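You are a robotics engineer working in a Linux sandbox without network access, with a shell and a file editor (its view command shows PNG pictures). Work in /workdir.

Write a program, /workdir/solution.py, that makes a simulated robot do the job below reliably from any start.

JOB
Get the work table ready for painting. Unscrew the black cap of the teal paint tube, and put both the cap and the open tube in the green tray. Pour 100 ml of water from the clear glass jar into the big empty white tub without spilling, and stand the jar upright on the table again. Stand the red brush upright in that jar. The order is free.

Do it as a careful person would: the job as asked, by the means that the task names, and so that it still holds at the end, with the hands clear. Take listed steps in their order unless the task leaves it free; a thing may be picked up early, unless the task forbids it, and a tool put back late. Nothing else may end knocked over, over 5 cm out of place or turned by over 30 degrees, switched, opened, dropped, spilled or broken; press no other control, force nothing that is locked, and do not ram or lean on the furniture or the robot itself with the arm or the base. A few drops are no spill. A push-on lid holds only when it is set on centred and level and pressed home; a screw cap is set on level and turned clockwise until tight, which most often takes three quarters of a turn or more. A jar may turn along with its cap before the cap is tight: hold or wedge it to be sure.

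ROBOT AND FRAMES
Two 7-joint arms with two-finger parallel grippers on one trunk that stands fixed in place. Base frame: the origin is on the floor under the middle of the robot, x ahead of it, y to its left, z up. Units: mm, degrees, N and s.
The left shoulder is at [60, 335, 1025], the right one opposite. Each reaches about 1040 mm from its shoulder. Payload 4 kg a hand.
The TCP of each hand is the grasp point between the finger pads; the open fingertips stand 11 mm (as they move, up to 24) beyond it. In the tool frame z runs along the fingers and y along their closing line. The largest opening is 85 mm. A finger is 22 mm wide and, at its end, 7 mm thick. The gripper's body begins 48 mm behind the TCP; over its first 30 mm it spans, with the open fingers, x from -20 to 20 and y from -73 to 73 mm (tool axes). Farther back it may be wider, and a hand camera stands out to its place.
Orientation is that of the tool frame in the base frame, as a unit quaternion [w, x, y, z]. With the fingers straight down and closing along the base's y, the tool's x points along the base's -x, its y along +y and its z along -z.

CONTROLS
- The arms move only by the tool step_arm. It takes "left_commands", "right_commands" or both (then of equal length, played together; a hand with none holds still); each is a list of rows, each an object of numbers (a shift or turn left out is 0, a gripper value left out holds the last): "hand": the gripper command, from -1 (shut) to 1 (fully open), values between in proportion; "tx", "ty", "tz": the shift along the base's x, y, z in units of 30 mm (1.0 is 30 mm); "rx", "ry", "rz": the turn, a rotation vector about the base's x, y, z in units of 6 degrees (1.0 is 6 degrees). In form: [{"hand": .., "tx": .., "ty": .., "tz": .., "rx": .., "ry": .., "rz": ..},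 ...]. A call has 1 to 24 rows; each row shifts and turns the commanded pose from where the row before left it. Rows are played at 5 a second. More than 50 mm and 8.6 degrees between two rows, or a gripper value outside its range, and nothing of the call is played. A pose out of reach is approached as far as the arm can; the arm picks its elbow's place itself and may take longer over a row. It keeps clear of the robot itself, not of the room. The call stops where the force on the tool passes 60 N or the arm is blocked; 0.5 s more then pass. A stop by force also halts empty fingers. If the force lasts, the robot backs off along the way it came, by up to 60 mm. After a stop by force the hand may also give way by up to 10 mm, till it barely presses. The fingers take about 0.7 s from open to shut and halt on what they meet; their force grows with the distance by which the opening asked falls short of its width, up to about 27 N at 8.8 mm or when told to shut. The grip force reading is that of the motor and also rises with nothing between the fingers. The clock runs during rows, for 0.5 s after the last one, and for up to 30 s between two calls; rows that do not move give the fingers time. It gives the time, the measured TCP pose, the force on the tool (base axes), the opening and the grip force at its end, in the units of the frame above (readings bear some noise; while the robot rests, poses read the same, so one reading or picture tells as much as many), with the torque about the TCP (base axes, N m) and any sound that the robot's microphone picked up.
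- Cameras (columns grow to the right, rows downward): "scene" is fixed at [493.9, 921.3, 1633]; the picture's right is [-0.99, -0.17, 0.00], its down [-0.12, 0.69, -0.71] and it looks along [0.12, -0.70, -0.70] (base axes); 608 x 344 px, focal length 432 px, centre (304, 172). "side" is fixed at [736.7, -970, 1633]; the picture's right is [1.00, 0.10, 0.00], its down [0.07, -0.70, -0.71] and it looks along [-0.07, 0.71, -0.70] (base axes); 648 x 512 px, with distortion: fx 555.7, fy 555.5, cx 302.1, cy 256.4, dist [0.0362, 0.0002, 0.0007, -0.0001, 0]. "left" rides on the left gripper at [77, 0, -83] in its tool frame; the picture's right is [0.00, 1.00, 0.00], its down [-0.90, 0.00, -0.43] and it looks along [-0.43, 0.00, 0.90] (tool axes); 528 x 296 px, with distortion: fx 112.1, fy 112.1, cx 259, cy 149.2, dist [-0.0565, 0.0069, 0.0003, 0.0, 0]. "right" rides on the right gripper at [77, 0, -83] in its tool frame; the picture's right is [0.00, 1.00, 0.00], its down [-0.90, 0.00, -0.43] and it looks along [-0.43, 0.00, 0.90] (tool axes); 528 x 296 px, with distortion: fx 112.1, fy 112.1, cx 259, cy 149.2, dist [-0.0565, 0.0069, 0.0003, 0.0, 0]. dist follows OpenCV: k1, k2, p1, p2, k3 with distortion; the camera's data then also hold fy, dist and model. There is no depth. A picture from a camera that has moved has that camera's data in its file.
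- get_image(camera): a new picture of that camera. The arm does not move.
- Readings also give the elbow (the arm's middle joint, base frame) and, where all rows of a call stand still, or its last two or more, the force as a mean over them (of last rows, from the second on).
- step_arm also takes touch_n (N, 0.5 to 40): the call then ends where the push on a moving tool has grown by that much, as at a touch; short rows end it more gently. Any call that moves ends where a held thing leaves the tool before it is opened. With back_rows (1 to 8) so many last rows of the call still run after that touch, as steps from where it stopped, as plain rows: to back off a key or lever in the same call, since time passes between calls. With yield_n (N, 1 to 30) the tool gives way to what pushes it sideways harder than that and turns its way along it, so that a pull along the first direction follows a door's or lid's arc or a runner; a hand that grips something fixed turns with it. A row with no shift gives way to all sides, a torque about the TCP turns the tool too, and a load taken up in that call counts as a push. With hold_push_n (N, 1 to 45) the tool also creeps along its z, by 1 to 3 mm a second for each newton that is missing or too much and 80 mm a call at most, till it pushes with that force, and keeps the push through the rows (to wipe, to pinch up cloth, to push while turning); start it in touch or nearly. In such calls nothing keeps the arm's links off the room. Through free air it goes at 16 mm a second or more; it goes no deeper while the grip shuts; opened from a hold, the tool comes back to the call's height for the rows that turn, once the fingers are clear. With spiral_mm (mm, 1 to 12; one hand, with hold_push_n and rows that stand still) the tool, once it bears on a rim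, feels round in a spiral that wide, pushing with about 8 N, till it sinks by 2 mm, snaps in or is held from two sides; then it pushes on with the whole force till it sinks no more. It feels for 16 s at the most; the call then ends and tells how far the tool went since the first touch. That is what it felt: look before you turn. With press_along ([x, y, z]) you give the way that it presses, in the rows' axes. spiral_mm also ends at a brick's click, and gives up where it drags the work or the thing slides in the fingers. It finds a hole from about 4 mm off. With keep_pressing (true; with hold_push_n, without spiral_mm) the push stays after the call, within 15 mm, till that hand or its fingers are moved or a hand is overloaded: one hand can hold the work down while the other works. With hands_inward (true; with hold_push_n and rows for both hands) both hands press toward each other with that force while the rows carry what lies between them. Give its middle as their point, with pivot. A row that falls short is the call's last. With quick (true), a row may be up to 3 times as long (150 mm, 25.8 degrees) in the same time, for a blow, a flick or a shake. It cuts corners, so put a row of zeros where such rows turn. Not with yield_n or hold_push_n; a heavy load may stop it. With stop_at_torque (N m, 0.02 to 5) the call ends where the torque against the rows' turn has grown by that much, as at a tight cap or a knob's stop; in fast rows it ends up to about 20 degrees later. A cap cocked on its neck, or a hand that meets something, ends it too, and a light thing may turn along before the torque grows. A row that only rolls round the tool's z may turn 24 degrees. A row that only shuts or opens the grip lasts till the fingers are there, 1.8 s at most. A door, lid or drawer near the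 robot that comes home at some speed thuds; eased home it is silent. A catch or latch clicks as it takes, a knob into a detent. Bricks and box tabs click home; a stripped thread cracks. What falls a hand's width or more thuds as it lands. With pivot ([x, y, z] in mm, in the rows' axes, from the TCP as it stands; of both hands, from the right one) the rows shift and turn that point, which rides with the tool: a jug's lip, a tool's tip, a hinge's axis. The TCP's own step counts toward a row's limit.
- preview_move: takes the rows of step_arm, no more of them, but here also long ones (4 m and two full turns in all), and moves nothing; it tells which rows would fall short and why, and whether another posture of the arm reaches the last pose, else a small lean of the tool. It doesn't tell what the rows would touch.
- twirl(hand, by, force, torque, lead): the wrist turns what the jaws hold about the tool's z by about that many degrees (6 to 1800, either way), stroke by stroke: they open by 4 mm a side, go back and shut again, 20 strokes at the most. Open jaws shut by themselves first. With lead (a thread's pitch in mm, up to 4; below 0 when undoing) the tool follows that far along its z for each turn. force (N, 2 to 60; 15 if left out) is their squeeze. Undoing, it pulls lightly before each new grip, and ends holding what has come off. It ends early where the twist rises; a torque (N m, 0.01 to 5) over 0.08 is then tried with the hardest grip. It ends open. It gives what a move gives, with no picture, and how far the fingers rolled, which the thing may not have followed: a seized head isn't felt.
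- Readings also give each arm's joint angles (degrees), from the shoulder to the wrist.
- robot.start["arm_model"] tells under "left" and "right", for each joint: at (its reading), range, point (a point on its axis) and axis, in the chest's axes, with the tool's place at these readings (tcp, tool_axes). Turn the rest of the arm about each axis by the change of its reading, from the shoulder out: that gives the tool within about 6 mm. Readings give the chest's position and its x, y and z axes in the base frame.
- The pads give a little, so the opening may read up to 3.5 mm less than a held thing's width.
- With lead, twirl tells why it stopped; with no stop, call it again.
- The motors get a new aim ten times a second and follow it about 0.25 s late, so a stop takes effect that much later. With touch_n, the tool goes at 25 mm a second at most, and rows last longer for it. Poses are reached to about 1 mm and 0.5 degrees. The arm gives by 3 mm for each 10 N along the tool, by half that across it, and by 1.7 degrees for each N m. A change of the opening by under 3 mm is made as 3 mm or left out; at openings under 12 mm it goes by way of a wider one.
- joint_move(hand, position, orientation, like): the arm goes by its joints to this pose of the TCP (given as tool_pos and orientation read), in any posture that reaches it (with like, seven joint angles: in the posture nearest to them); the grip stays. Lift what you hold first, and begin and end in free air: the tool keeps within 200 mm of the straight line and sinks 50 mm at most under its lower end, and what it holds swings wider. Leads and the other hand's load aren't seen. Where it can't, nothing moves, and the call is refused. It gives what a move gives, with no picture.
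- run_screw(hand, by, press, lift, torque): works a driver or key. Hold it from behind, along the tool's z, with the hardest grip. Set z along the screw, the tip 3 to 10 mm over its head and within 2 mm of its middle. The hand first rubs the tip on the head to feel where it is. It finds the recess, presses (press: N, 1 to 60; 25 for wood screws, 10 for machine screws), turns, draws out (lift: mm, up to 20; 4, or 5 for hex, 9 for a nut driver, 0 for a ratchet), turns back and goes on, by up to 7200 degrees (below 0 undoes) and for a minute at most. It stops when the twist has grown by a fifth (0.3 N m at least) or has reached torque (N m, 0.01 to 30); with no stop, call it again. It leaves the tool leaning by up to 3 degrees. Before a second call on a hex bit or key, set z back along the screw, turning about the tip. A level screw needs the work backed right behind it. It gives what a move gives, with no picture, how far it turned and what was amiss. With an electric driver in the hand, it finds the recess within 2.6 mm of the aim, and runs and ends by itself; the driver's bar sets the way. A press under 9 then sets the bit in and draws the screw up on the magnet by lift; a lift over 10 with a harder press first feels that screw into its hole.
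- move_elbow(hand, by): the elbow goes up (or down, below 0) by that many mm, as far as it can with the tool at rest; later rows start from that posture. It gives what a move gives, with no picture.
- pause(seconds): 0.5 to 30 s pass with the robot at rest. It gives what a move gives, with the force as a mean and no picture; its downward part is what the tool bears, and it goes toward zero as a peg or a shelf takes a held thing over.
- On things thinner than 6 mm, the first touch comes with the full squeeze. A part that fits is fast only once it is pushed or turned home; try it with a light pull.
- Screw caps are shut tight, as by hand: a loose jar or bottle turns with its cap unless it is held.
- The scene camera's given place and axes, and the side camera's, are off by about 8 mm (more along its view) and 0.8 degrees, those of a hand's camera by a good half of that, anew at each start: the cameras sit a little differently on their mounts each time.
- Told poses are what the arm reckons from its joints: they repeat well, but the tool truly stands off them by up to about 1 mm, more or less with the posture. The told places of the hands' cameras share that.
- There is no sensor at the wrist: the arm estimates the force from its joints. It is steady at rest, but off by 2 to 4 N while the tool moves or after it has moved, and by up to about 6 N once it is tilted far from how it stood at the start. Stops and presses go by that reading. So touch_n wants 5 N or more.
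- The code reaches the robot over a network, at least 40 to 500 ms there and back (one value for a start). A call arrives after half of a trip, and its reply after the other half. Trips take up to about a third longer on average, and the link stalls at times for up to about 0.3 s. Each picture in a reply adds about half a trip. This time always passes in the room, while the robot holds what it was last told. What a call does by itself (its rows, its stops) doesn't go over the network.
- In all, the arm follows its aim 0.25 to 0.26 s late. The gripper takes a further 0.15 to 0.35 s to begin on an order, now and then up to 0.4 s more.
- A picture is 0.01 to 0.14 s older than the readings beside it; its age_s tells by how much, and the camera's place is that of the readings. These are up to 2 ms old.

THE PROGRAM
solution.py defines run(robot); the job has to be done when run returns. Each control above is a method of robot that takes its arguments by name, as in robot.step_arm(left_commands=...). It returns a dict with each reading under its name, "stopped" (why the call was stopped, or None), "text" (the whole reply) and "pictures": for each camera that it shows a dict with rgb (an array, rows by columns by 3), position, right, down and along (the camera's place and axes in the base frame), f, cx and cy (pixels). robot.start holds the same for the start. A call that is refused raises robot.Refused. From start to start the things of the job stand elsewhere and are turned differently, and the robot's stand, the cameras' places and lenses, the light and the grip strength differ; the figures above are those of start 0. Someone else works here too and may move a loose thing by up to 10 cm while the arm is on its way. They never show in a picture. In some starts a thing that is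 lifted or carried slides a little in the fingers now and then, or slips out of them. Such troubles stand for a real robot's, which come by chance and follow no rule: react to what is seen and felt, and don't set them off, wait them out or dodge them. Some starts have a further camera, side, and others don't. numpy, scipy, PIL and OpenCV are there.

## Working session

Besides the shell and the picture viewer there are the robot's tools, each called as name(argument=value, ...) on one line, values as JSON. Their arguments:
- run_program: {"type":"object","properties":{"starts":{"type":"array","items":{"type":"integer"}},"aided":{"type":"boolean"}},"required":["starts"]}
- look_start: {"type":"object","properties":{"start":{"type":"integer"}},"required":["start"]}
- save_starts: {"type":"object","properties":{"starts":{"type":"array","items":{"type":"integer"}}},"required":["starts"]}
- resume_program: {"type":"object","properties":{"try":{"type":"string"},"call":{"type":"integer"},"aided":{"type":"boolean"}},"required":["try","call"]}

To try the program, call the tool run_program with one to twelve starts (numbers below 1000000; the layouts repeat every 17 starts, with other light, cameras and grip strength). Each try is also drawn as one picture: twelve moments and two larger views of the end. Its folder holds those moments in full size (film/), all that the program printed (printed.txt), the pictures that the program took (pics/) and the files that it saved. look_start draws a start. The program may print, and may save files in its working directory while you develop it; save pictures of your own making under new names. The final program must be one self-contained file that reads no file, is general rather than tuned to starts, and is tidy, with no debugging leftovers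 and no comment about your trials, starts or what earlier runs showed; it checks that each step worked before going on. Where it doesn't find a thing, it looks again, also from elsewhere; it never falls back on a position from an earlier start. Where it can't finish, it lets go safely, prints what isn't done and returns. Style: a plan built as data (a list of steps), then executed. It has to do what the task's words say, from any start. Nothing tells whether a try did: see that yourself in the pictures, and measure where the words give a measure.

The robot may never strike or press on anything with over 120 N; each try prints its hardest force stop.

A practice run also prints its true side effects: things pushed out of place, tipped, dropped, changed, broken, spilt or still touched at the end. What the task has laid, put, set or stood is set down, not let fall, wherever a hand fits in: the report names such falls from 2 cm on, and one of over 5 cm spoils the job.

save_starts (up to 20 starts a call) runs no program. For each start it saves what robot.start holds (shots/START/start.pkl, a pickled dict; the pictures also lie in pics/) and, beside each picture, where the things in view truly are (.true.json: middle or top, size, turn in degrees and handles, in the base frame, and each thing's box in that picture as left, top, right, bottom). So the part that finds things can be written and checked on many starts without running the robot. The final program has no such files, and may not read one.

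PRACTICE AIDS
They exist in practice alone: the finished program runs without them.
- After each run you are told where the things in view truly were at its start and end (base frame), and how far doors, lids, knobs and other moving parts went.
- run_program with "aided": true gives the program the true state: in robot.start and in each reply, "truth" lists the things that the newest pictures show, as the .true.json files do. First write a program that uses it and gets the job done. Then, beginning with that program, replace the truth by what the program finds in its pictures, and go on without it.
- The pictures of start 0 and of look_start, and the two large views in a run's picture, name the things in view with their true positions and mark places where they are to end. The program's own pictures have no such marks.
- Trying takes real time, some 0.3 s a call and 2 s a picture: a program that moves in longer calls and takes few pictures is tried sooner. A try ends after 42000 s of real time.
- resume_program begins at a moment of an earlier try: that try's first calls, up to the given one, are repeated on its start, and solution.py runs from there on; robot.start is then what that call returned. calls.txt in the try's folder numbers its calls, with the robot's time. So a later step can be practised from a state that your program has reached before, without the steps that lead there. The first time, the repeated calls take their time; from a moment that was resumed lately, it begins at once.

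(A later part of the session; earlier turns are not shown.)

run_program(starts=[158,159,160,161,162,163,164,165,166,167,168,169])

```text
start 158: the program ran to its end; ended at 191 s after 96 calls; force stops 0; side effects: none; picture: runs/022_start158/film.png
truly, at the start (base frame, mm): paint tube middle [587.0, -127.0, 754.0], turned 90.0 degrees; letter tray middle [716.0, -448.0, 757.0], turned -169.0 degrees; rinsing jar middle [553.0, 78.0, 790.0], turned 23.0 degrees; mixing tub middle [520.0, 421.0, 819.0], turned 126.0 degrees; work table top [800.0, 0.0, 740.0], turned 0.0 degrees; flat brush middle [871.0, 70.0, 855.0], turned 110.0 degrees; gesso pot lid middle [710.0, 108.0, 789.0], turned -90.0 degrees
truly, at the end (base frame, mm): paint tube middle [714.0, -472.0, 758.0], turned 74.0 degrees; letter tray middle [717.0, -449.0, 757.0], turned -169.0 degrees; rinsing jar middle [589.0, 79.0, 790.0], turned 23.0 degrees; mixing tub middle [520.0, 421.0, 819.0], turned 126.0 degrees; work table top [800.0, 0.0, 740.0], turned 0.0 degrees; flat brush middle [618.0, 63.0, 851.0], turned 50.0 degrees; yellow paint pot lid middle [715.0, -80.0, 789.0], turned -90.0 degrees; yellow paint pot middle [715.0, -80.0, 766.0], turned -90.0 degrees; green paint pot lid middle [750.0, 12.0, 789.0], turned -90.0 degrees; green paint pot middle [750.0, 12.0, 766.0], turned -90.0 degrees; gesso pot lid middle [710.0, 108.0, 789.0], turned -90.0 degrees; gesso pot middle [710.0, 108.0, 766.0], turned -90.0 degrees; varnish pot lid middle [745.0, 210.0, 789.0], turned -90.0 degrees; tube cap middle [628.0, -408.0, 756.0], turned -122.0 degrees; varnish pot middle [745.0, 210.0, 766.0], turned -90.0 degrees; brush pot middle [845.0, 60.0, 792.0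], turned 0.0 degrees
truly, parts that move: small spray bottle trigger turns from 0 (shut) to 20 (open) degrees: -0 at the start, -0 to -0 on the way, -0 at the end; softbox switch turns from -9 (shut) to 9 (open) degrees: 9 at the start, 9 to 9 on the way, 9 at the end
The jar has given 99 ml.
The brush leans in the jar by 9 degrees.
The job is done.

start 159: the program ran to its end; ended at 185 s after 96 calls; force stops 0; side effects: none; picture: runs/022_start159/film.png
truly, at the start (base frame, mm): paint tube middle [587.0, -77.0, 754.0], turned 90.0 degrees; letter tray middle [780.0, -260.0, 757.0], turned 90.0 degrees; rinsing jar middle [571.0, 166.0, 790.0], turned -1.0 degrees; mixing tub middle [546.0, 357.0, 819.0], turned 173.0 degrees; work table top [800.0, 50.0, 740.0], turned 0.0 degrees; flat brush middle [871.0, 120.0, 855.0], turned 110.0 degrees; tube cap middle [640.0, -23.0, 760.0], turned 90.0 degrees; yellow paint pot lid middle [715.0, -30.0, 789.0], turned -90.0 degrees
truly, at the end (base frame, mm): paint tube middle [779.0, -291.0, 758.0], turned 90.0 degrees; letter tray middle [780.0, -260.0, 757.0], turned 90.0 degrees; rinsing jar middle [595.0, 166.0, 790.0], turned -1.0 degrees; mixing tub middle [546.0, 357.0, 819.0], turned 173.0 degrees; work table top [800.0, 50.0, 740.0], turned 0.0 degrees; flat brush middle [623.0, 149.0, 851.0], turned 50.0 degrees; yellow paint pot lid middle [715.0, -30.0, 789.0], turned -90.0 degrees; yellow paint pot middle [715.0, -30.0, 766.0], turned -90.0 degrees; tube cap middle [727.0, -171.0, 756.0], turned -105.0 degrees; green paint pot lid middle [750.0, 62.0, 789.0], turned -90.0 degrees; green paint pot middle [750.0, 62.0, 766.0], turned -90.0 degrees; gesso pot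 lid middle [710.0, 158.0, 789.0], turned -90.0 degrees; varnish pot lid middle [745.0, 260.0, 789.0], turned -90.0 degrees; gesso pot middle [710.0, 158.0, 766.0], turned -90.0 degrees; varnish pot middle [745.0, 260.0, 766.0], turned -90.0 degrees; sponge middle [735.0, 370.0, 756.0]
truly, parts that move: small spray bottle trigger turns from 0 (shut) to 20 (open) degrees: -0 at the start, -0 to -0 on the way, -0 at the end
The jar has given 100 ml.
The brush leans in the jar by 9 degrees.
The job is done.

start 160: the program ran to its end; ended at 218 s after 116 calls; force stops 0; side effects: none; picture: runs/022_start160/film.png
truly, at the start (base frame, mm): paint tube middle [537.0, -177.0, 754.0], turned 90.0 degrees; letter tray middle [730.0, -360.0, 757.0], turned 90.0 degrees; rinsing jar middle [408.0, 55.0, 790.0], turned 133.0 degrees; mixing tub middle [459.0, 375.0, 819.0], turned 107.0 degrees; work table top [750.0, -50.0, 740.0], turned 0.0 degrees; flat brush middle [821.0, 20.0, 855.0], turned 110.0 degrees; tube cap middle [590.0, -123.0, 760.0], turned 90.0 degrees; yellow paint pot lid middle [665.0, -130.0, 789.0], turned -90.0 degrees; yellow paint pot middle [665.0, -130.0, 766.0], turned -90.0 degrees
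truly, at the end (base frame, mm): paint tube middle [729.0, -392.0, 758.0], turned 90.0 degrees; letter tray middle [731.0, -361.0, 757.0], turned 90.0 degrees; rinsing jar middle [443.0, 52.0, 790.0], turned 133.0 degrees; mixing tub middle [458.0, 404.0, 819.0], turned 109.0 degrees; work table top [750.0, -50.0, 740.0], turned 0.0 degrees; flat brush middle [475.0, 43.0, 851.0], turned 72.0 degrees; yellow paint pot lid middle [665.0, -130.0, 789.0], turned -90.0 degrees; yellow paint pot middle [665.0, -130.0, 766.0], turned -90.0 degrees; green paint pot lid middle [700.0, -38.0, 789.0], turned -90.0 degrees; gesso pot lid middle [660.0, 58.0, 789.0], turned -90.0 degrees; tube cap middle [673.0, -272.0, 756.0], turned -127.0 degrees; varnish pot lid middle [695.0, 160.0, 789.0], turned -90.0 degrees; green paint pot middle [700.0, -38.0, 766.0], turned -90.0 degrees; gesso pot middle [660.0, 58.0, 766.0], turned -90.0 degrees; varnish pot middle [695.0, 160.0, 766.0], turned -90.0 degrees; small spray bottle trigger middle [830.0, 224.0, 920.0], turned to -0.0 degrees (shut 0.0, open 20.0)
truly, parts that move: small spray bottle trigger turns from 0 (shut) to 20 (open) degrees: -0 at the start, -0 to -0 on the way, -0 at the end
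The jar has given 88 ml.
The jar has given 100 ml.
The brush leans in the jar by 9 degrees.
The job is done.

start 161: the program ran to its end; ended at 208 s after 96 calls; force stops 0; side effects: none; picture: runs/022_start161/film.png
truly, at the start (base frame, mm): paint tube middle [587.0, -127.0, 754.0], turned 90.0 degrees; letter tray middle [780.0, -310.0, 757.0], turned 90.0 degrees; rinsing jar middle [450.0, 69.0, 790.0], turned 73.0 degrees; mixing tub middle [491.0, 415.0, 819.0], turned 115.0 degrees; work table top [800.0, 0.0, 740.0], turned 0.0 degrees; flat brush middle [871.0, 70.0, 855.0], turned 110.0 degrees
truly, at the end (base frame, mm): paint tube middle [776.0, -340.0, 758.0], turned 88.0 degrees; letter tray middle [781.0, -311.0, 757.0], turned 90.0 degrees; rinsing jar middle [485.0, 69.0, 790.0], turned 74.0 degrees; mixing tub middle [491.0, 415.0, 819.0], turned 115.0 degrees; work table top [800.0, 0.0, 740.0], turned 0.0 degrees; flat brush middle [512.0, 50.0, 852.0], turned 50.0 degrees; yellow paint pot lid middle [715.0, -80.0, 789.0], turned -90.0 degrees; gesso pot lid middle [710.0, 108.0, 789.0], turned -90.0 degrees; yellow paint pot middle [715.0, -80.0, 766.0], turned -90.0 degrees; tube cap middle [722.0, -219.0, 756.0], turned -117.0 degrees; varnish pot lid middle [745.0, 210.0, 789.0], turned -90.0 degrees; gesso pot middle [710.0, 108.0, 766.0], turned -90.0 degrees; green paint pot lid middle [750.0, 12.0, 789.0], turned -90.0 degrees; varnish pot middle [745.0, 210.0, 766.0], turned -90.0 degrees; green paint pot middle [750.0, 12.0, 766.0], turned -90.0 degrees; small spray bottle trigger middle [880.0, 274.0, 920.0], turned to -0.0 degrees (shut 0.0, open 20.0)
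truly, parts that move: small spray bottle trigger turns from 0 (shut) to 20 (open) degrees: -0 at the start, -0 to -0 on the way, -0 at the end
The jar has given 100 ml.
The brush leans in the jar by 14 degrees.
The job is done.

start 162: the program ran to its end; ended at 218 s after 96 calls; force stops 0; side effects: none; picture: runs/022_start162/film.png
truly, at the start (base frame, mm): paint tube middle [587.0, -177.0, 754.0], turned 90.0 degrees; letter tray middle [780.0, -360.0, 757.0], turned 90.0 degrees; rinsing jar middle [461.0, 20.0, 790.0], turned 23.0 degrees; mixing tub middle [540.0, 248.0, 819.0], turned -51.0 degrees; work table top [800.0, -50.0, 740.0], turned 0.0 degrees; flat brush middle [871.0, 20.0, 855.0], turned 110.0 degrees
truly, at the end (base frame, mm): paint tube middle [780.0, -391.0, 758.0], turned 91.0 degrees; letter tray middle [781.0, -361.0, 757.0], turned 90.0 degrees; rinsing jar middle [496.0, 21.0, 790.0], turned 24.0 degrees; mixing tub middle [540.0, 248.0, 819.0], turned -51.0 degrees; work table top [800.0, -50.0, 740.0], turned 0.0 degrees; flat brush middle [524.0, 3.0, 851.0], turned 53.0 degrees; yellow paint pot lid middle [715.0, -130.0, 789.0], turned -90.0 degrees; gesso pot lid middle [710.0, 58.0, 789.0], turned -90.0 degrees; yellow paint pot middle [715.0, -130.0, 766.0], turned -90.0 degrees; varnish pot lid middle [745.0, 160.0, 789.0], turned -90.0 degrees; gesso pot middle [710.0, 58.0, 766.0], turned -90.0 degrees; tube cap middle [738.0, -275.0, 756.0], turned -81.0 degrees; varnish pot middle [745.0, 160.0, 766.0], turned -90.0 degrees; green paint pot lid middle [750.0, -38.0, 789.0], turned -90.0 degrees; green paint pot middle [750.0, -38.0, 766.0], turned -90.0 degrees; small spray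 bottle trigger middle [880.0, 224.0, 920.0], turned to -0.0 degrees (shut 0.0, open 20.0)
truly, parts that move: small spray bottle trigger turns from 0 (shut) to 20 (open) degrees: -0 at the start, -0 to -0 on the way, -0 at the end
The jar has given 98 ml.
The brush leans in the jar by 10 degrees.
The job is done.

start 163: the program ran to its end; ended at 193 s after 96 calls; force stops 0; side effects: none; picture: runs/022_start163/film.png
truly, at the start (base frame, mm): paint tube middle [587.0, -127.0, 754.0], turned 90.0 degrees; letter tray middle [693.0, -433.0, 757.0], turned 18.0 degrees; rinsing jar middle [510.0, 12.0, 790.0], turned 94.0 degrees; mixing tub middle [489.0, 226.0, 819.0], turned -72.0 degrees; work table top [800.0, 0.0, 740.0], turned 0.0 degrees; flat brush middle [871.0, 70.0, 855.0], turned 110.0 degrees; tube cap middle [640.0, -73.0, 760.0], turned 90.0 degrees; yellow paint pot lid middle [715.0, -80.0, 789.0], turned -90.0 degrees
truly, at the end (base frame, mm): paint tube middle [707.0, -456.0, 758.0], turned 73.0 degrees; letter tray middle [693.0, -434.0, 757.0], turned 18.0 degrees; rinsing jar middle [547.0, 13.0, 790.0], turned 94.0 degrees; mixing tub middle [489.0, 226.0, 819.0], turned -72.0 degrees; work table top [800.0, 0.0, 740.0], turned 0.0 degrees; flat brush middle [575.0, -3.0, 852.0], turned 49.0 degrees; gesso pot lid middle [710.0, 108.0, 789.0], turned -90.0 degrees; green paint pot lid middle [750.0, 12.0, 789.0], turned -90.0 degrees; yellow paint pot lid middle [715.0, -80.0, 789.0], turned -90.0 degrees; gesso pot middle [710.0, 108.0, 766.0], turned -90.0 degrees; varnish pot lid middle [745.0, 210.0, 789.0], turned -90.0 degrees; yellow paint pot middle [715.0, -80.0, 766.0], turned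 -90.0 degrees; green paint pot middle [750.0, 12.0, 766.0], turned -90.0 degrees; varnish pot middle [745.0, 210.0, 766.0], turned -90.0 degrees; brush pot middle [845.0, 60.0, 792.0], turned 0.0 degrees; tube cap middle [613.0, -404.0, 756.0], turned -93.0 degrees
truly, parts that move: small spray bottle trigger turns from 0 (shut) to 20 (open) degrees: -0 at the start, -0 to -0 on the way, -0 at the end
The jar has given 102 ml.
The brush leans in the jar by 7 degrees.
The job is done.

start 164: the program ran to its end; ended at 218 s after 96 calls; force stops 0; side effects: none; picture: runs/022_start164/film.png
truly, at the start (base frame, mm): paint tube middle [537.0, -177.0, 754.0], turned 90.0 degrees; letter tray middle [667.0, -410.0, 757.0], turned 2.0 degrees; rinsing jar middle [534.0, 36.0, 790.0], turned -72.0 degrees; mixing tub middle [491.0, 379.0, 819.0], turned 47.0 degrees; work table top [750.0, -50.0, 740.0], turned 0.0 degrees; flat brush middle [821.0, 20.0, 855.0], turned 110.0 degrees; tube cap middle [590.0, -123.0, 760.0], turned 90.0 degrees; yellow paint pot lid middle [665.0, -130.0, 789.0], turned -90.0 degrees; gesso pot lid middle [660.0, 58.0, 789.0], turned -90.0 degrees; varnish pot lid middle [695.0, 160.0, 789.0], turned -90.0 degrees
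truly, at the end (base frame, mm): paint tube middle [682.0, -423.0, 758.0], turned 74.0 degrees; letter tray middle [667.0, -410.0, 757.0], turned 2.0 degrees; rinsing jar middle [547.0, 36.0, 790.0], turned -72.0 degrees; mixing tub middle [491.0, 379.0, 819.0], turned 47.0 degrees; work table top [750.0, -50.0, 740.0], turned 0.0 degrees; flat brush middle [575.0, 19.0, 851.0], turned 56.0 degrees; yellow paint pot lid middle [665.0, -130.0, 789.0], turned -90.0 degrees; gesso pot lid middle [660.0, 58.0, 789.0], turned -90.0 degrees; varnish pot lid middle [695.0, 160.0, 789.0], turned -90.0 degrees; small spray bottle trigger middle [830.0, 224.0, 920.0], turned to -0.0 degrees (shut 0.0, open 20.0); yellow paint pot middle [665.0, -130.0, 766.0], turned -90.0 degrees; gesso pot middle [660.0, 58.0, 766.0], turned -90.0 degrees; green paint pot lid middle [700.0, -38.0, 789.0], turned -90.0 degrees; varnish pot middle [695.0, 160.0, 766.0], turned -90.0 degrees; tube cap middle [583.0, -351.0, 756.0], turned -119.0 degrees; green paint pot middle [700.0, -38.0, 766.0], turned -90.0 degrees
truly, parts that move: small spray bottle trigger turns from 0 (shut) to 20 (open) degrees: -0 at the start, -0 to -0 on the way, -0 at the end
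The jar has given 102 ml.
The brush leans in the jar by 8 degrees.
The job is done.

start 165: the program ran to its end; ended at 200 s after 96 calls; force stops 0; side effects: none; picture: runs/022_start165/film.png
truly, at the start (base frame, mm): paint tube middle [537.0, -127.0, 754.0], turned 90.0 degrees; letter tray middle [651.0, -392.0, 757.0], turned 19.0 degrees; rinsing jar middle [482.0, 45.0, 790.0], turned 32.0 degrees; mixing tub middle [481.0, 307.0, 819.0], turned 115.0 degrees; work table top [750.0, 0.0, 740.0], turned 0.0 degrees; flat brush middle [821.0, 70.0, 855.0], turned 110.0 degrees; tube cap middle [590.0, -73.0, 760.0], turned 90.0 degrees; gesso pot lid middle [660.0, 108.0, 789.0], turned -90.0 degrees; yellow paint pot lid middle [665.0, -80.0, 789.0], turned -90.0 degrees; varnish pot lid middle [695.0, 210.0, 789.0], turned -90.0 degrees
truly, at the end (base frame, mm): paint tube middle [664.0, -423.0, 758.0], turned 76.0 degrees; letter tray middle [651.0, -392.0, 757.0], turned 19.0 degrees; rinsing jar middle [519.0, 48.0, 790.0], turned 22.0 degrees; mixing tub middle [481.0, 307.0, 819.0], turned 115.0 degrees; work table top [750.0, 0.0, 740.0], turned 0.0 degrees; flat brush middle [545.0, 28.0, 852.0], turned 50.0 degrees; yellow paint pot lid middle [665.0, -80.0, 789.0], turned -90.0 degrees; gesso pot lid middle [660.0, 108.0, 789.0], turned -90.0 degrees; varnish pot lid middle [695.0, 210.0, 789.0], turned -90.0 degrees; yellow paint pot middle [665.0, -80.0, 766.0], turned -90.0 degrees; gesso pot middle [660.0, 108.0, 766.0], turned -90.0 degrees; green paint pot lid middle [700.0, 12.0, 789.0], turned -90.0 degrees; varnish pot middle [695.0, 210.0, 766.0], turned -90.0 degrees; small spray bottle trigger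 middle [830.0, 274.0, 920.0], turned to -0.0 degrees (shut 0.0, open 20.0); green paint pot middle [700.0, 12.0, 766.0], turned -90.0 degrees; brush pot middle [795.0, 60.0, 792.0], turned 0.0 degrees
truly, parts that move: small spray bottle trigger turns from 0 (shut) to 20 (open) degrees: -0 at the start, -0 to -0 on the way, -0 at the end
The jar has given 109 ml.
The brush leans in the jar by 9 degrees.
The job is done.

start 166: the program ran to its end; ended at 188 s after 96 calls; force stops 0; side effects: none; picture: runs/022_start166/film.png
truly, at the start (base frame, mm): paint tube middle [587.0, -127.0, 754.0], turned 90.0 degrees; letter tray middle [565.0, -391.0, 757.0], turned 13.0 degrees; rinsing jar middle [443.0, -92.0, 790.0], turned 115.0 degrees; mixing tub middle [505.0, 253.0, 819.0], turned 87.0 degrees; work table top [800.0, 0.0, 740.0], turned 0.0 degrees; flat brush middle [871.0, 70.0, 855.0], turned 110.0 degrees
truly, at the end (base frame, mm): paint tube middle [567.0, -416.0, 758.0], turned 75.0 degrees; letter tray middle [565.0, -392.0, 757.0], turned 13.0 degrees; rinsing jar middle [479.0, -92.0, 790.0], turned 114.0 degrees; mixing tub middle [505.0, 253.0, 819.0], turned 87.0 degrees; work table top [800.0, 0.0, 740.0], turned 0.0 degrees; flat brush middle [507.0, -108.0, 852.0], turned 54.0 degrees; tube cap middle [486.0, -346.0, 756.0], turned -137.0 degrees; yellow paint pot lid middle [715.0, -80.0, 789.0], turned -90.0 degrees; green paint pot lid middle [750.0, 12.0, 789.0], turned -90.0 degrees; gesso pot lid middle [710.0, 108.0, 789.0], turned -90.0 degrees; yellow paint pot middle [715.0, -80.0, 766.0], turned -90.0 degrees; green paint pot middle [750.0, 12.0, 766.0], turned -90.0 degrees; gesso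 pot middle [710.0, 108.0, 766.0], turned -90.0 degrees; brush pot middle [845.0, 60.0, 792.0], turned 0.0 degrees; varnish pot lid middle [745.0, 210.0, 789.0], turned -90.0 degrees; varnish pot middle [745.0, 210.0, 766.0], turned -90.0 degrees
truly, parts that move: small spray bottle trigger turns from 0 (shut) to 20 (open) degrees: -0 at the start, -0 to -0 on the way, -0 at the end
The jar has given 98 ml.
The brush leans in the jar by 8 degrees.
The job is done.

start 167: the program ran to its end; ended at 181 s after 96 calls; force stops 0; side effects: none; picture: runs/022_start167/film.png
truly, at the start (base frame, mm): paint tube middle [587.0, -77.0, 754.0], turned 90.0 degrees; letter tray middle [734.0, -356.0, 757.0], turned -90.0 degrees; rinsing jar middle [447.0, 158.0, 790.0], turned 37.0 degrees; mixing tub middle [502.0, 377.0, 819.0], turned 155.0 degrees; work table top [800.0, 50.0, 740.0], turned 0.0 degrees; flat brush middle [871.0, 120.0, 855.0], turned 110.0 degrees; gesso pot lid middle [710.0, 158.0, 789.0], turned -90.0 degrees; tube cap middle [640.0, -23.0, 760.0], turned 90.0 degrees; gesso pot middle [710.0, 158.0, 766.0], turned -90.0 degrees
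truly, at the end (base frame, mm): paint tube middle [731.0, -385.0, 758.0], turned 88.0 degrees; letter tray middle [735.0, -357.0, 757.0], turned -90.0 degrees; rinsing jar middle [484.0, 158.0, 790.0], turned 32.0 degrees; mixing tub middle [502.0, 377.0, 819.0], turned 156.0 degrees; work table top [800.0, 50.0, 740.0], turned 0.0 degrees; flat brush middle [511.0, 140.0, 851.0], turned 54.0 degrees; yellow paint pot lid middle [715.0, -30.0, 789.0], turned -90.0 degrees; yellow paint pot middle [715.0, -30.0, 766.0], turned -90.0 degrees; gesso pot lid middle [710.0, 158.0, 789.0], turned -90.0 degrees; varnish pot lid middle [745.0, 260.0, 789.0], turned -90.0 degrees; gesso pot middle [710.0, 158.0, 766.0], turned -90.0 degrees; green paint pot lid middle [750.0, 62.0, 789.0], turned -90.0 degrees; tube cap middle [673.0, -271.0, 756.0], turned -116.0 degrees; varnish pot middle [745.0, 260.0, 766.0], turned -90.0 degrees; green paint pot middle [750.0, 62.0, 766.0], turned -90.0 degrees; small spray bottle trigger middle [880.0, 324.0, 920.0], turned to -0.0 degrees (shut 0.0, open 20.0)
truly, parts that move: small spray bottle trigger turns from 0 (shut) to 20 (open) degrees: -0 at the start, -0 to -0 on the way, -0 at the end; softbox switch turns from -9 (shut) to 9 (open) degrees: 9 at the start, 9 to 9 on the way, 9 at the end
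The jar has given 102 ml.
The brush leans in the jar by 13 degrees.
The job is done.

start 168: the program ran to its end; ended at 193 s after 96 calls; force stops 0; side effects: none; picture: runs/022_start168/film.png
truly, at the start (base frame, mm): paint tube middle [587.0, -127.0, 754.0], turned 90.0 degrees; letter tray middle [763.0, -375.0, 757.0], turned -87.0 degrees; rinsing jar middle [491.0, 35.0, 790.0], turned 14.0 degrees; mixing tub middle [505.0, 364.0, 819.0], turned -9.0 degrees; work table top [800.0, 0.0, 740.0], turned 0.0 degrees; flat brush middle [871.0, 70.0, 855.0], turned 110.0 degrees
truly, at the end (base frame, mm): paint tube middle [760.0, -404.0, 758.0], turned 90.0 degrees; letter tray middle [763.0, -375.0, 757.0], turned -87.0 degrees; rinsing jar middle [527.0, 36.0, 790.0], turned 14.0 degrees; mixing tub middle [505.0, 364.0, 819.0], turned -9.0 degrees; work table top [800.0, 0.0, 740.0], turned 0.0 degrees; flat brush middle [557.0, 22.0, 851.0], turned 60.0 degrees; gesso pot lid middle [710.0, 108.0, 789.0], turned -90.0 degrees; yellow paint pot lid middle [715.0, -80.0, 789.0], turned -90.0 degrees; varnish pot lid middle [745.0, 210.0, 789.0], turned -90.0 degrees; gesso pot middle [710.0, 108.0, 766.0], turned -90.0 degrees; green paint pot lid middle [750.0, 12.0, 789.0], turned -90.0 degrees; yellow paint pot middle [715.0, -80.0, 766.0], turned -90.0 degrees; tube cap middle [707.0, -292.0, 756.0], turned -112.0 degrees; varnish pot middle [745.0, 210.0, 766.0], turned -90.0 degrees; green paint pot middle [750.0, 12.0, 766.0], turned -90.0 degrees; small spray bottle trigger middle [880.0, 274.0, 920.0], turned to -0.0 degrees (shut 0.0, open 20.0)
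truly, parts that move: small spray bottle trigger turns from 0 (shut) to 20 (open) degrees: -0 at the start, -0 to -0 on the way, -0 at the end
The jar has given 100 ml.
The brush leans in the jar by 12 degrees.
The job is done.

start 169: the program ran to its end; ended at 213 s after 96 calls; force stops 0; side effects: none; picture: runs/022_start169/film.png
truly, at the start (base frame, mm): paint tube middle [587.0, -77.0, 754.0], turned 90.0 degrees; letter tray middle [679.0, -382.0, 757.0], turned -91.0 degrees; rinsing jar middle [552.0, 233.0, 790.0], turned 118.0 degrees; mixing tub middle [496.0, 474.0, 819.0], turned -39.0 degrees; work table top [800.0, 50.0, 740.0], turned 0.0 degrees; flat brush middle [871.0, 120.0, 855.0], turned 110.0 degrees
truly, at the end (base frame, mm): paint tube middle [679.0, -413.0, 758.0], turned 89.0 degrees; letter tray middle [680.0, -383.0, 757.0], turned -91.0 degrees; rinsing jar middle [588.0, 233.0, 790.0], turned 118.0 degrees; mixing tub middle [496.0, 474.0, 819.0], turned -39.0 degrees; work table top [800.0, 50.0, 740.0], turned 0.0 degrees; flat brush middle [616.0, 217.0, 852.0], turned 51.0 degrees; yellow paint pot lid middle [715.0, -30.0, 789.0], turned -90.0 degrees; yellow paint pot middle [715.0, -30.0, 766.0], turned -90.0 degrees; green paint pot lid middle [750.0, 62.0, 789.0], turned -90.0 degrees; tube cap middle [626.0, -293.0, 756.0], turned -127.0 degrees; green paint pot middle [750.0, 62.0, 766.0], turned -90.0 degrees; gesso pot lid middle [710.0, 158.0, 789.0], turned -90.0 degrees; varnish pot lid middle [745.0, 260.0, 789.0], turned -90.0 degrees; gesso pot middle [710.0, 158.0, 766.0], turned -90.0 degrees; sponge middle [735.0, 370.0, 756.0]; varnish pot middle [745.0, 260.0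, 766.0], turned -90.0 degrees
truly, parts that move: small spray bottle trigger turns from 0 (shut) to 20 (open) degrees: -0 at the start, -0 to -0 on the way, -0 at the end
The jar has given 103 ml.
The brush leans in the jar by 7 degrees.
The job is done.
```

```bash
cd /workdir && md5sum solution.py; ls runs/022_start160 runs/022_start160/film; ls runs/022_start160/pics | wc -l; sed -n 52,116p runs/022_start160/calls.txt | cut -c1-110; cat pv.py
```

```text
397e23e3dae1fecd44ccc35d9a64ff6b  solution.py
runs/022_start160:
calls.txt
film
film.png
pics
printed.txt
solution.py

runs/022_start160/film:
00_0s.png
01_11s.png
02_34s.png
03_76s.png
04_89s.png
05_100s.png
06_112s.png
07_131s.png
08_147s.png
09_175s.png
10_194s.png
11_218s.png
92
52 123.0 s joint_move
53 124.4 s step_arm
54 124.5 s get_image
55 126.1 s step_arm
56 126.2 s get_image
57 128.6 s step_arm
58 128.7 s get_image
59 130.7 s step_arm
60 130.8 s get_image
61 132.3 s step_arm
62 134.0 s step_arm
63 138.7 s step_arm
64 138.8 s get_image
65 139.0 s get_image
66 141.3 s step_arm
67 146.8 s step_arm
68 150.7 s step_arm
69 153.5 s step_arm
70 155.6 s step_arm
71 156.8 s step_arm
72 158.2 s step_arm
73 158.2 s get_image
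74 160.1 s step_arm
75 160.1 s get_image
76 162.0 s step_arm
77 163.3 s joint_move
78 164.7 s step_arm
79 164.7 s get_image
80 166.1 s step_arm
81 166.2 s get_image
82 168.5 s step_arm
83 168.6 s get_image
84 171.3 s step_arm
85 171.4 s get_image
86 173.0 s step_arm
87 174.7 s step_arm
88 179.6 s step_arm
89 182.4 s step_arm
90 184.7 s step_arm
91 185.9 s step_arm
92 187.3 s step_arm
93 187.3 s get_image
94 189.3 s step_arm
95 189.4 s get_image
96 193.3 s step_arm
97 194.5 s step_arm
98 194.6 s get_image
99 194.7 s get_image
100 195.9 s step_arm
101 196.0 s get_image
102 196.1 s get_image
103 198.6 s step_arm
104 200.1 s step_arm
105 201.8 s step_arm
106 203.8 s step_arm
107 203.9 s get_image
108 207.7 s step_arm
109 210.5 s step_arm
110 212.9 s step_arm
111 214.5 s step_arm
112 216.1 s step_arm
113 216.2 s get_image
114 216.3 s get_image
115 217.7 s step_arm
116 217.8 s get_image
from dev import *
import json
from PIL import Image
def pics(run):
    fs=sorted(f for f in glob.glob(run+'/pics/*.png') if not os.path.basename(f).startswith('000'))
    out=[]
    for f in fs:
        p=json.load(open(f[:-4]+'.json')); p['rgb']=np.array(Image.open(f).convert('RGB')); p['hand']=f.split('_')[-1][:-4]; p['n']=int(os.path.basename(f)[:3]); out.append(p)
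    return out
def cams(ps):
    vs=[View(p['hand'],p,Camera(),85) for p in ps[:8]]
    return calibrate(vs)[0],vs
def tool_pose(p):
    cam=np.array([[0,1,0],[-0.9,0,-0.43],[-0.43,0,0.9]]).T; cam=Rotation.from_matrix(cam).as_matrix()
    A=Rotation.from_matrix(np.array([p['right'],p['down'],p['along']]).T).as_matrix()@cam.T
    return Pose(np.array(p['position'])-A@[77,0,-83],A)
```

View /workdir/runs/022_start165/film.png

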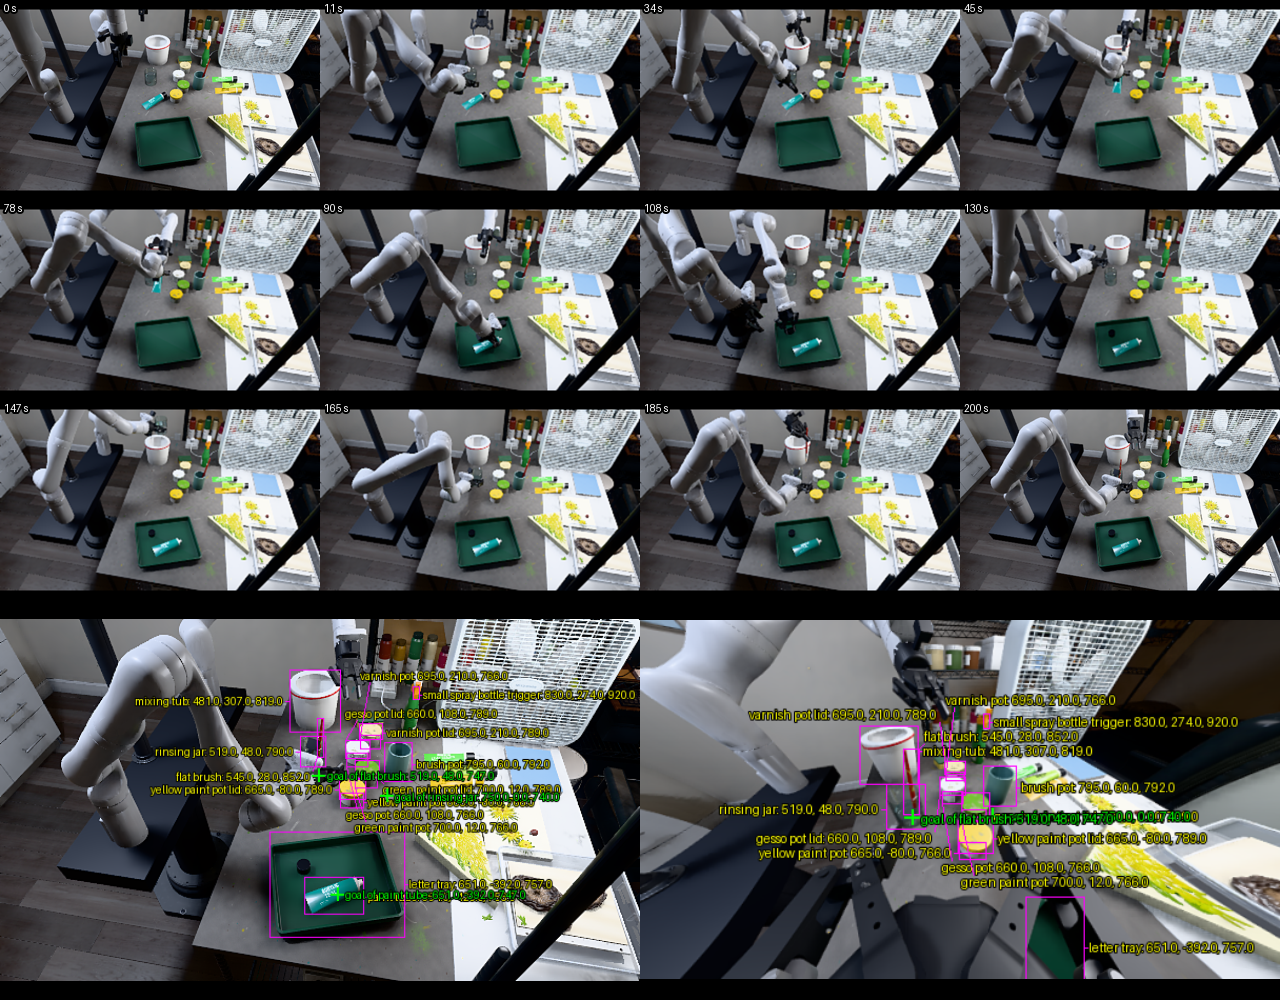

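View /workdir/runs/022_start160/film.png

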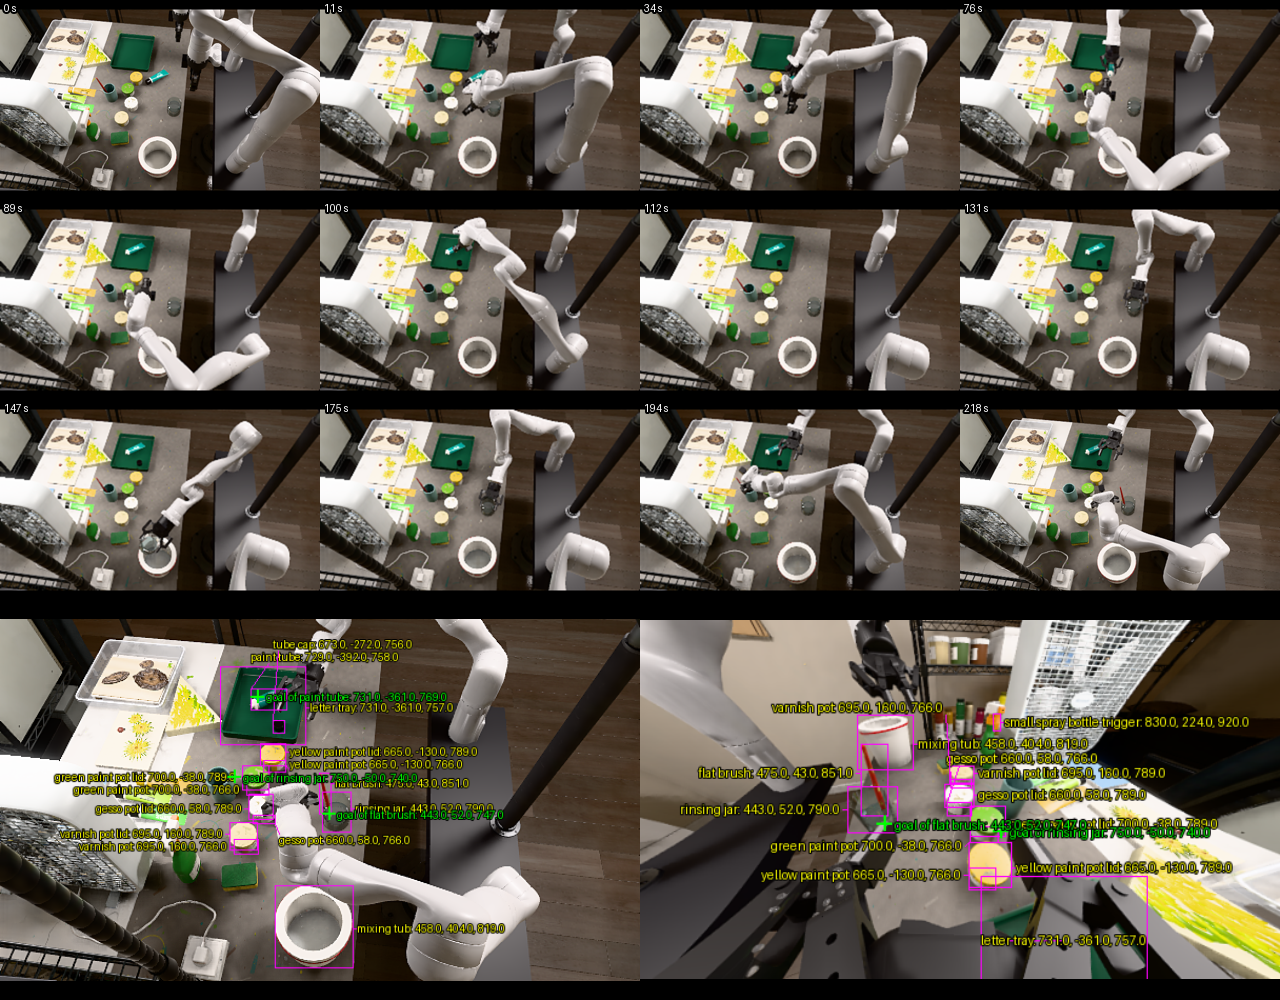

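```bash
cd /workdir && grep -n "def surface_score" -B2 -A75 src/d_find.py | sed -n 1,110p; ls runs/022_start160/pics | grep png | tr '\n' ' '; cat dev.py | head -20
```

```text
90-
91-
92:def surface_score(views, middle):
93-    """How well the bluish disc of the water fits."""
94-    return outline(views, "blue", 0.12, lambda view: ring(middle, JAR_BORE))
95-
96-
97-def find_jar(views, known, water, obstacles):
98-    """The jar by its bluish water and greenish glass; water is about the height of the water over the table."""
99-    def score(g):
100-        foot, surface = at(g, TABLE), at(g, TABLE + g[:, 2])
101-        coloured = soft(np.abs(filling(views, "green", ring(surface, 22, 12)) - 0.1), 0.12, 0.3)
102-        return (surface_score(views, surface)
103-                + 0.5 * outline(views, "green", 0.08, lambda view: cylinder(view, foot, UP, JAR_HEIGHT, JAR_RADIUS))
104-                + 0.5 * outline(views, "dark", 0.25, lambda view: cylinder(view, foot, UP, g[:, 2], JAR_RADIUS))
105-                + (0.2 * soft(apart(g, known.place), 15, 4) if known else 0.0)
106-                - coloured - 0.1 * soft(np.abs(g[:, 2] - water), 0, 6)) / 2
107-
108-    plan = area(known, JAR_RADIUS + 15, 4)
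109-    discs = (plan.discs(views, TABLE + water, "blue", 0.12, JAR_BORE)
110-             + 0.5 * plan.discs(views, TABLE + JAR_HEIGHT, "green", 0.08, JAR_RADIUS))
111-    discs[(apart(plan.xy[:, :, None], obstacles) < obstacles[:, 2] + JAR_RADIUS - 12).any(-1)] = -1
112-    spots = plan.peaks(discs, 4 if known else 10, 30) + last_seen(known)
113-    g, _ = best_of(climb(score, [*spot, water], [8, 8, 8], 3) for spot in spots)
114-    g, quality = climb(score, g, [3, 3, 4], 5)
115-    return Thing(at(g, TABLE), UP, quality, g[2]) if quality > 0.31 else None
116-
117-
118-def gauge_jar(views, jar, water):
119-    """The jar from close by, placed by its rim; the water's height is read down from there, along the far wall."""
120-    heading = heading_of(jar.place - views[0].place)
121-
122-    def edge(tone, step, middles, radius, headings, either=-1.0):
123-        points = middles[:, None] + radius * level(heading + headings)
124-        return outline(views, tone, step, lambda view: points, closed=False, either=either)
125-
126-    def rim(g):
127-        return (edge("green", 0.08, g, JAR_RADIUS, np.linspace(-100, 100, 48))
128-                + 0.5 * edge("light", 0.5, g, JAR_BORE, np.linspace(140, 220, 24))) / 1.5
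129-
130-    top = at(jar.place, TABLE + JAR_HEIGHT)
131-    top, clearness = best_of(climb(rim, top + by * level(heading), [3, 3, 2]) for by in (-5, 0, 5))
132-    heights = np.arange(15, JAR_HEIGHT - 8, 0.1)
133-    surfaces, far_wall = top + np.outer(heights - JAR_HEIGHT, UP), np.linspace(-70, 70, 48)
134-    scores = (edge("blue", 0.12, surfaces, JAR_BORE, far_wall) + edge("dark", 0.25, surfaces, JAR_BORE, far_wall, 0.5)) / 2
135-    best = (scores - 0.003 * np.abs(heights - water)).argmax()
136-    quality = min(clearness, scores[best])
137-    return Thing(at(top, TABLE), UP, quality, heights[best]) if quality > 0.15 else None
138-
139-
140-def rod_score(views, start, end):
141-    return evidence(views, lambda view: redder(view, line(start, end, 20), unit(end - start)), 0.8 * min(len(views), 2))
142-
143-
144-def handle_end(views, start, axis, quality):
145-    """Where the red handle ends, going from start along axis."""
146-    points = line(start, start + 150 * axis, 151)
147-    profile = evidence(views, lambda view: redder(view, points[:, None], axis))
148-    return points[np.cumsum(profile - 0.4 * quality).argmax()]
149-
150-
151-def brush_top(point, axis):
152-    """The upper end of a brush that stands in a pot or jar and passes through a point."""
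153-    return point + (BRUSH_LENGTH - (point[..., 2:] - TABLE - 6) / axis[..., 2:]) * axis
154-
155-
156-def standing_brush(views, known):
157-    def rod(g):
158-        return at(g, 890), unit(at(g[..., 2:], 1))
159-
160-    def score(g):
161-        middle, axis = rod(g)
162-        return rod_score(views, middle - 40 * axis, middle + 45 * axis) - soft(axis[:, 2], 0.92, 0.6)
163-
164-    plan = area(known, 60, 5, LEFT_REACH)
165-    rods = line(plan.points(875), plan.points(905), 3)
166-    spots = plan.peaks(evidence(views, lambda view: redder(view, rods, UP), 1.6), 6, 30)
167-    if known:
000_left.png 000_right.png 000_scene.png 000_side.png 005_left.png 006_right.png 008_left.png 009_right.png 012_left.png 013_right.png 015_left.png 016_right.png 019_right.png 021_right.png 027_left.png 028_right.png 031_left.png 032_right.png 040_right.png 046_right.png 050_left.png 051_right.png 058_left.png 059_right.png 068_right.png 070_right.png 072_right.png 075_right.png 080_right.png 081_left.png 091_right.png 093_right.png 098_right.png 100_right.png 102_right.png 104_right.png 114_right.png 116_right.png 120_left.png 121_right.png 123_left.png 124_right.png 129_right.png 136_left.png 137_right.png 139_left.png import glob, pickle, time, json, os, sys
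exec(''.join(open(f).read() for f in sorted(glob.glob('/workdir/src/*.py'))))
np.set_printoptions(precision=2, suppress=True, linewidth=170)
from mont import mont
def load(run,name,mounts=None):
    d=pickle.load(open(f'{run}/{name}.pkl','rb'))
    rd=d['read']; pos=np.array(d['pic']['position'])
    h=min(('left','right'),key=lambda h:np.linalg.norm(pos-rd[h+'_tool_pos']))
    v=View(h,d['pic'],Camera() if mounts is None else Camera(mounts[h]),rd[h+'_gripper_width']); v.read=rd; v.truth={t['name']:t for t in d.get('truth') or []}
    q=rd[h+'_orientation']; v.tool=(np.array(rd[h+'_tool_pos']),Rotation.from_quat([q[1],q[2],q[3],q[0]]).as_matrix())
    return v
SURV=['sr0','sr1','sr2','sr3','sl0','sl1','sl2','sl3']
def bgr(v,g=1.0): return (255*(np.clip(v.rgb[...,::-1],0,255)/255)**g).astype(np.uint8)
def zoom(v,c,r,k,curves=(),g=1.0):
    x,y=int(c[0]),int(c[1]); rx,ry=(r,r) if np.isscalar(r) else r
    im=cv2.copyMakeBorder(bgr(v,g),300,300,300,300,cv2.BORDER_CONSTANT)[y-ry+300:y+ry+300,x-rx+300:x+rx+300]
    im=cv2.resize(im,None,fx=k,fy=k,interpolation=cv2.INTER_CUBIC)
    cols=[(0,0,255),(0,255,0),(255,128,0),(0,255,255),(255,0,255)]
    for n,px in enumerate(curves):
        for p in np.reshape(px,(-1,2)):
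```

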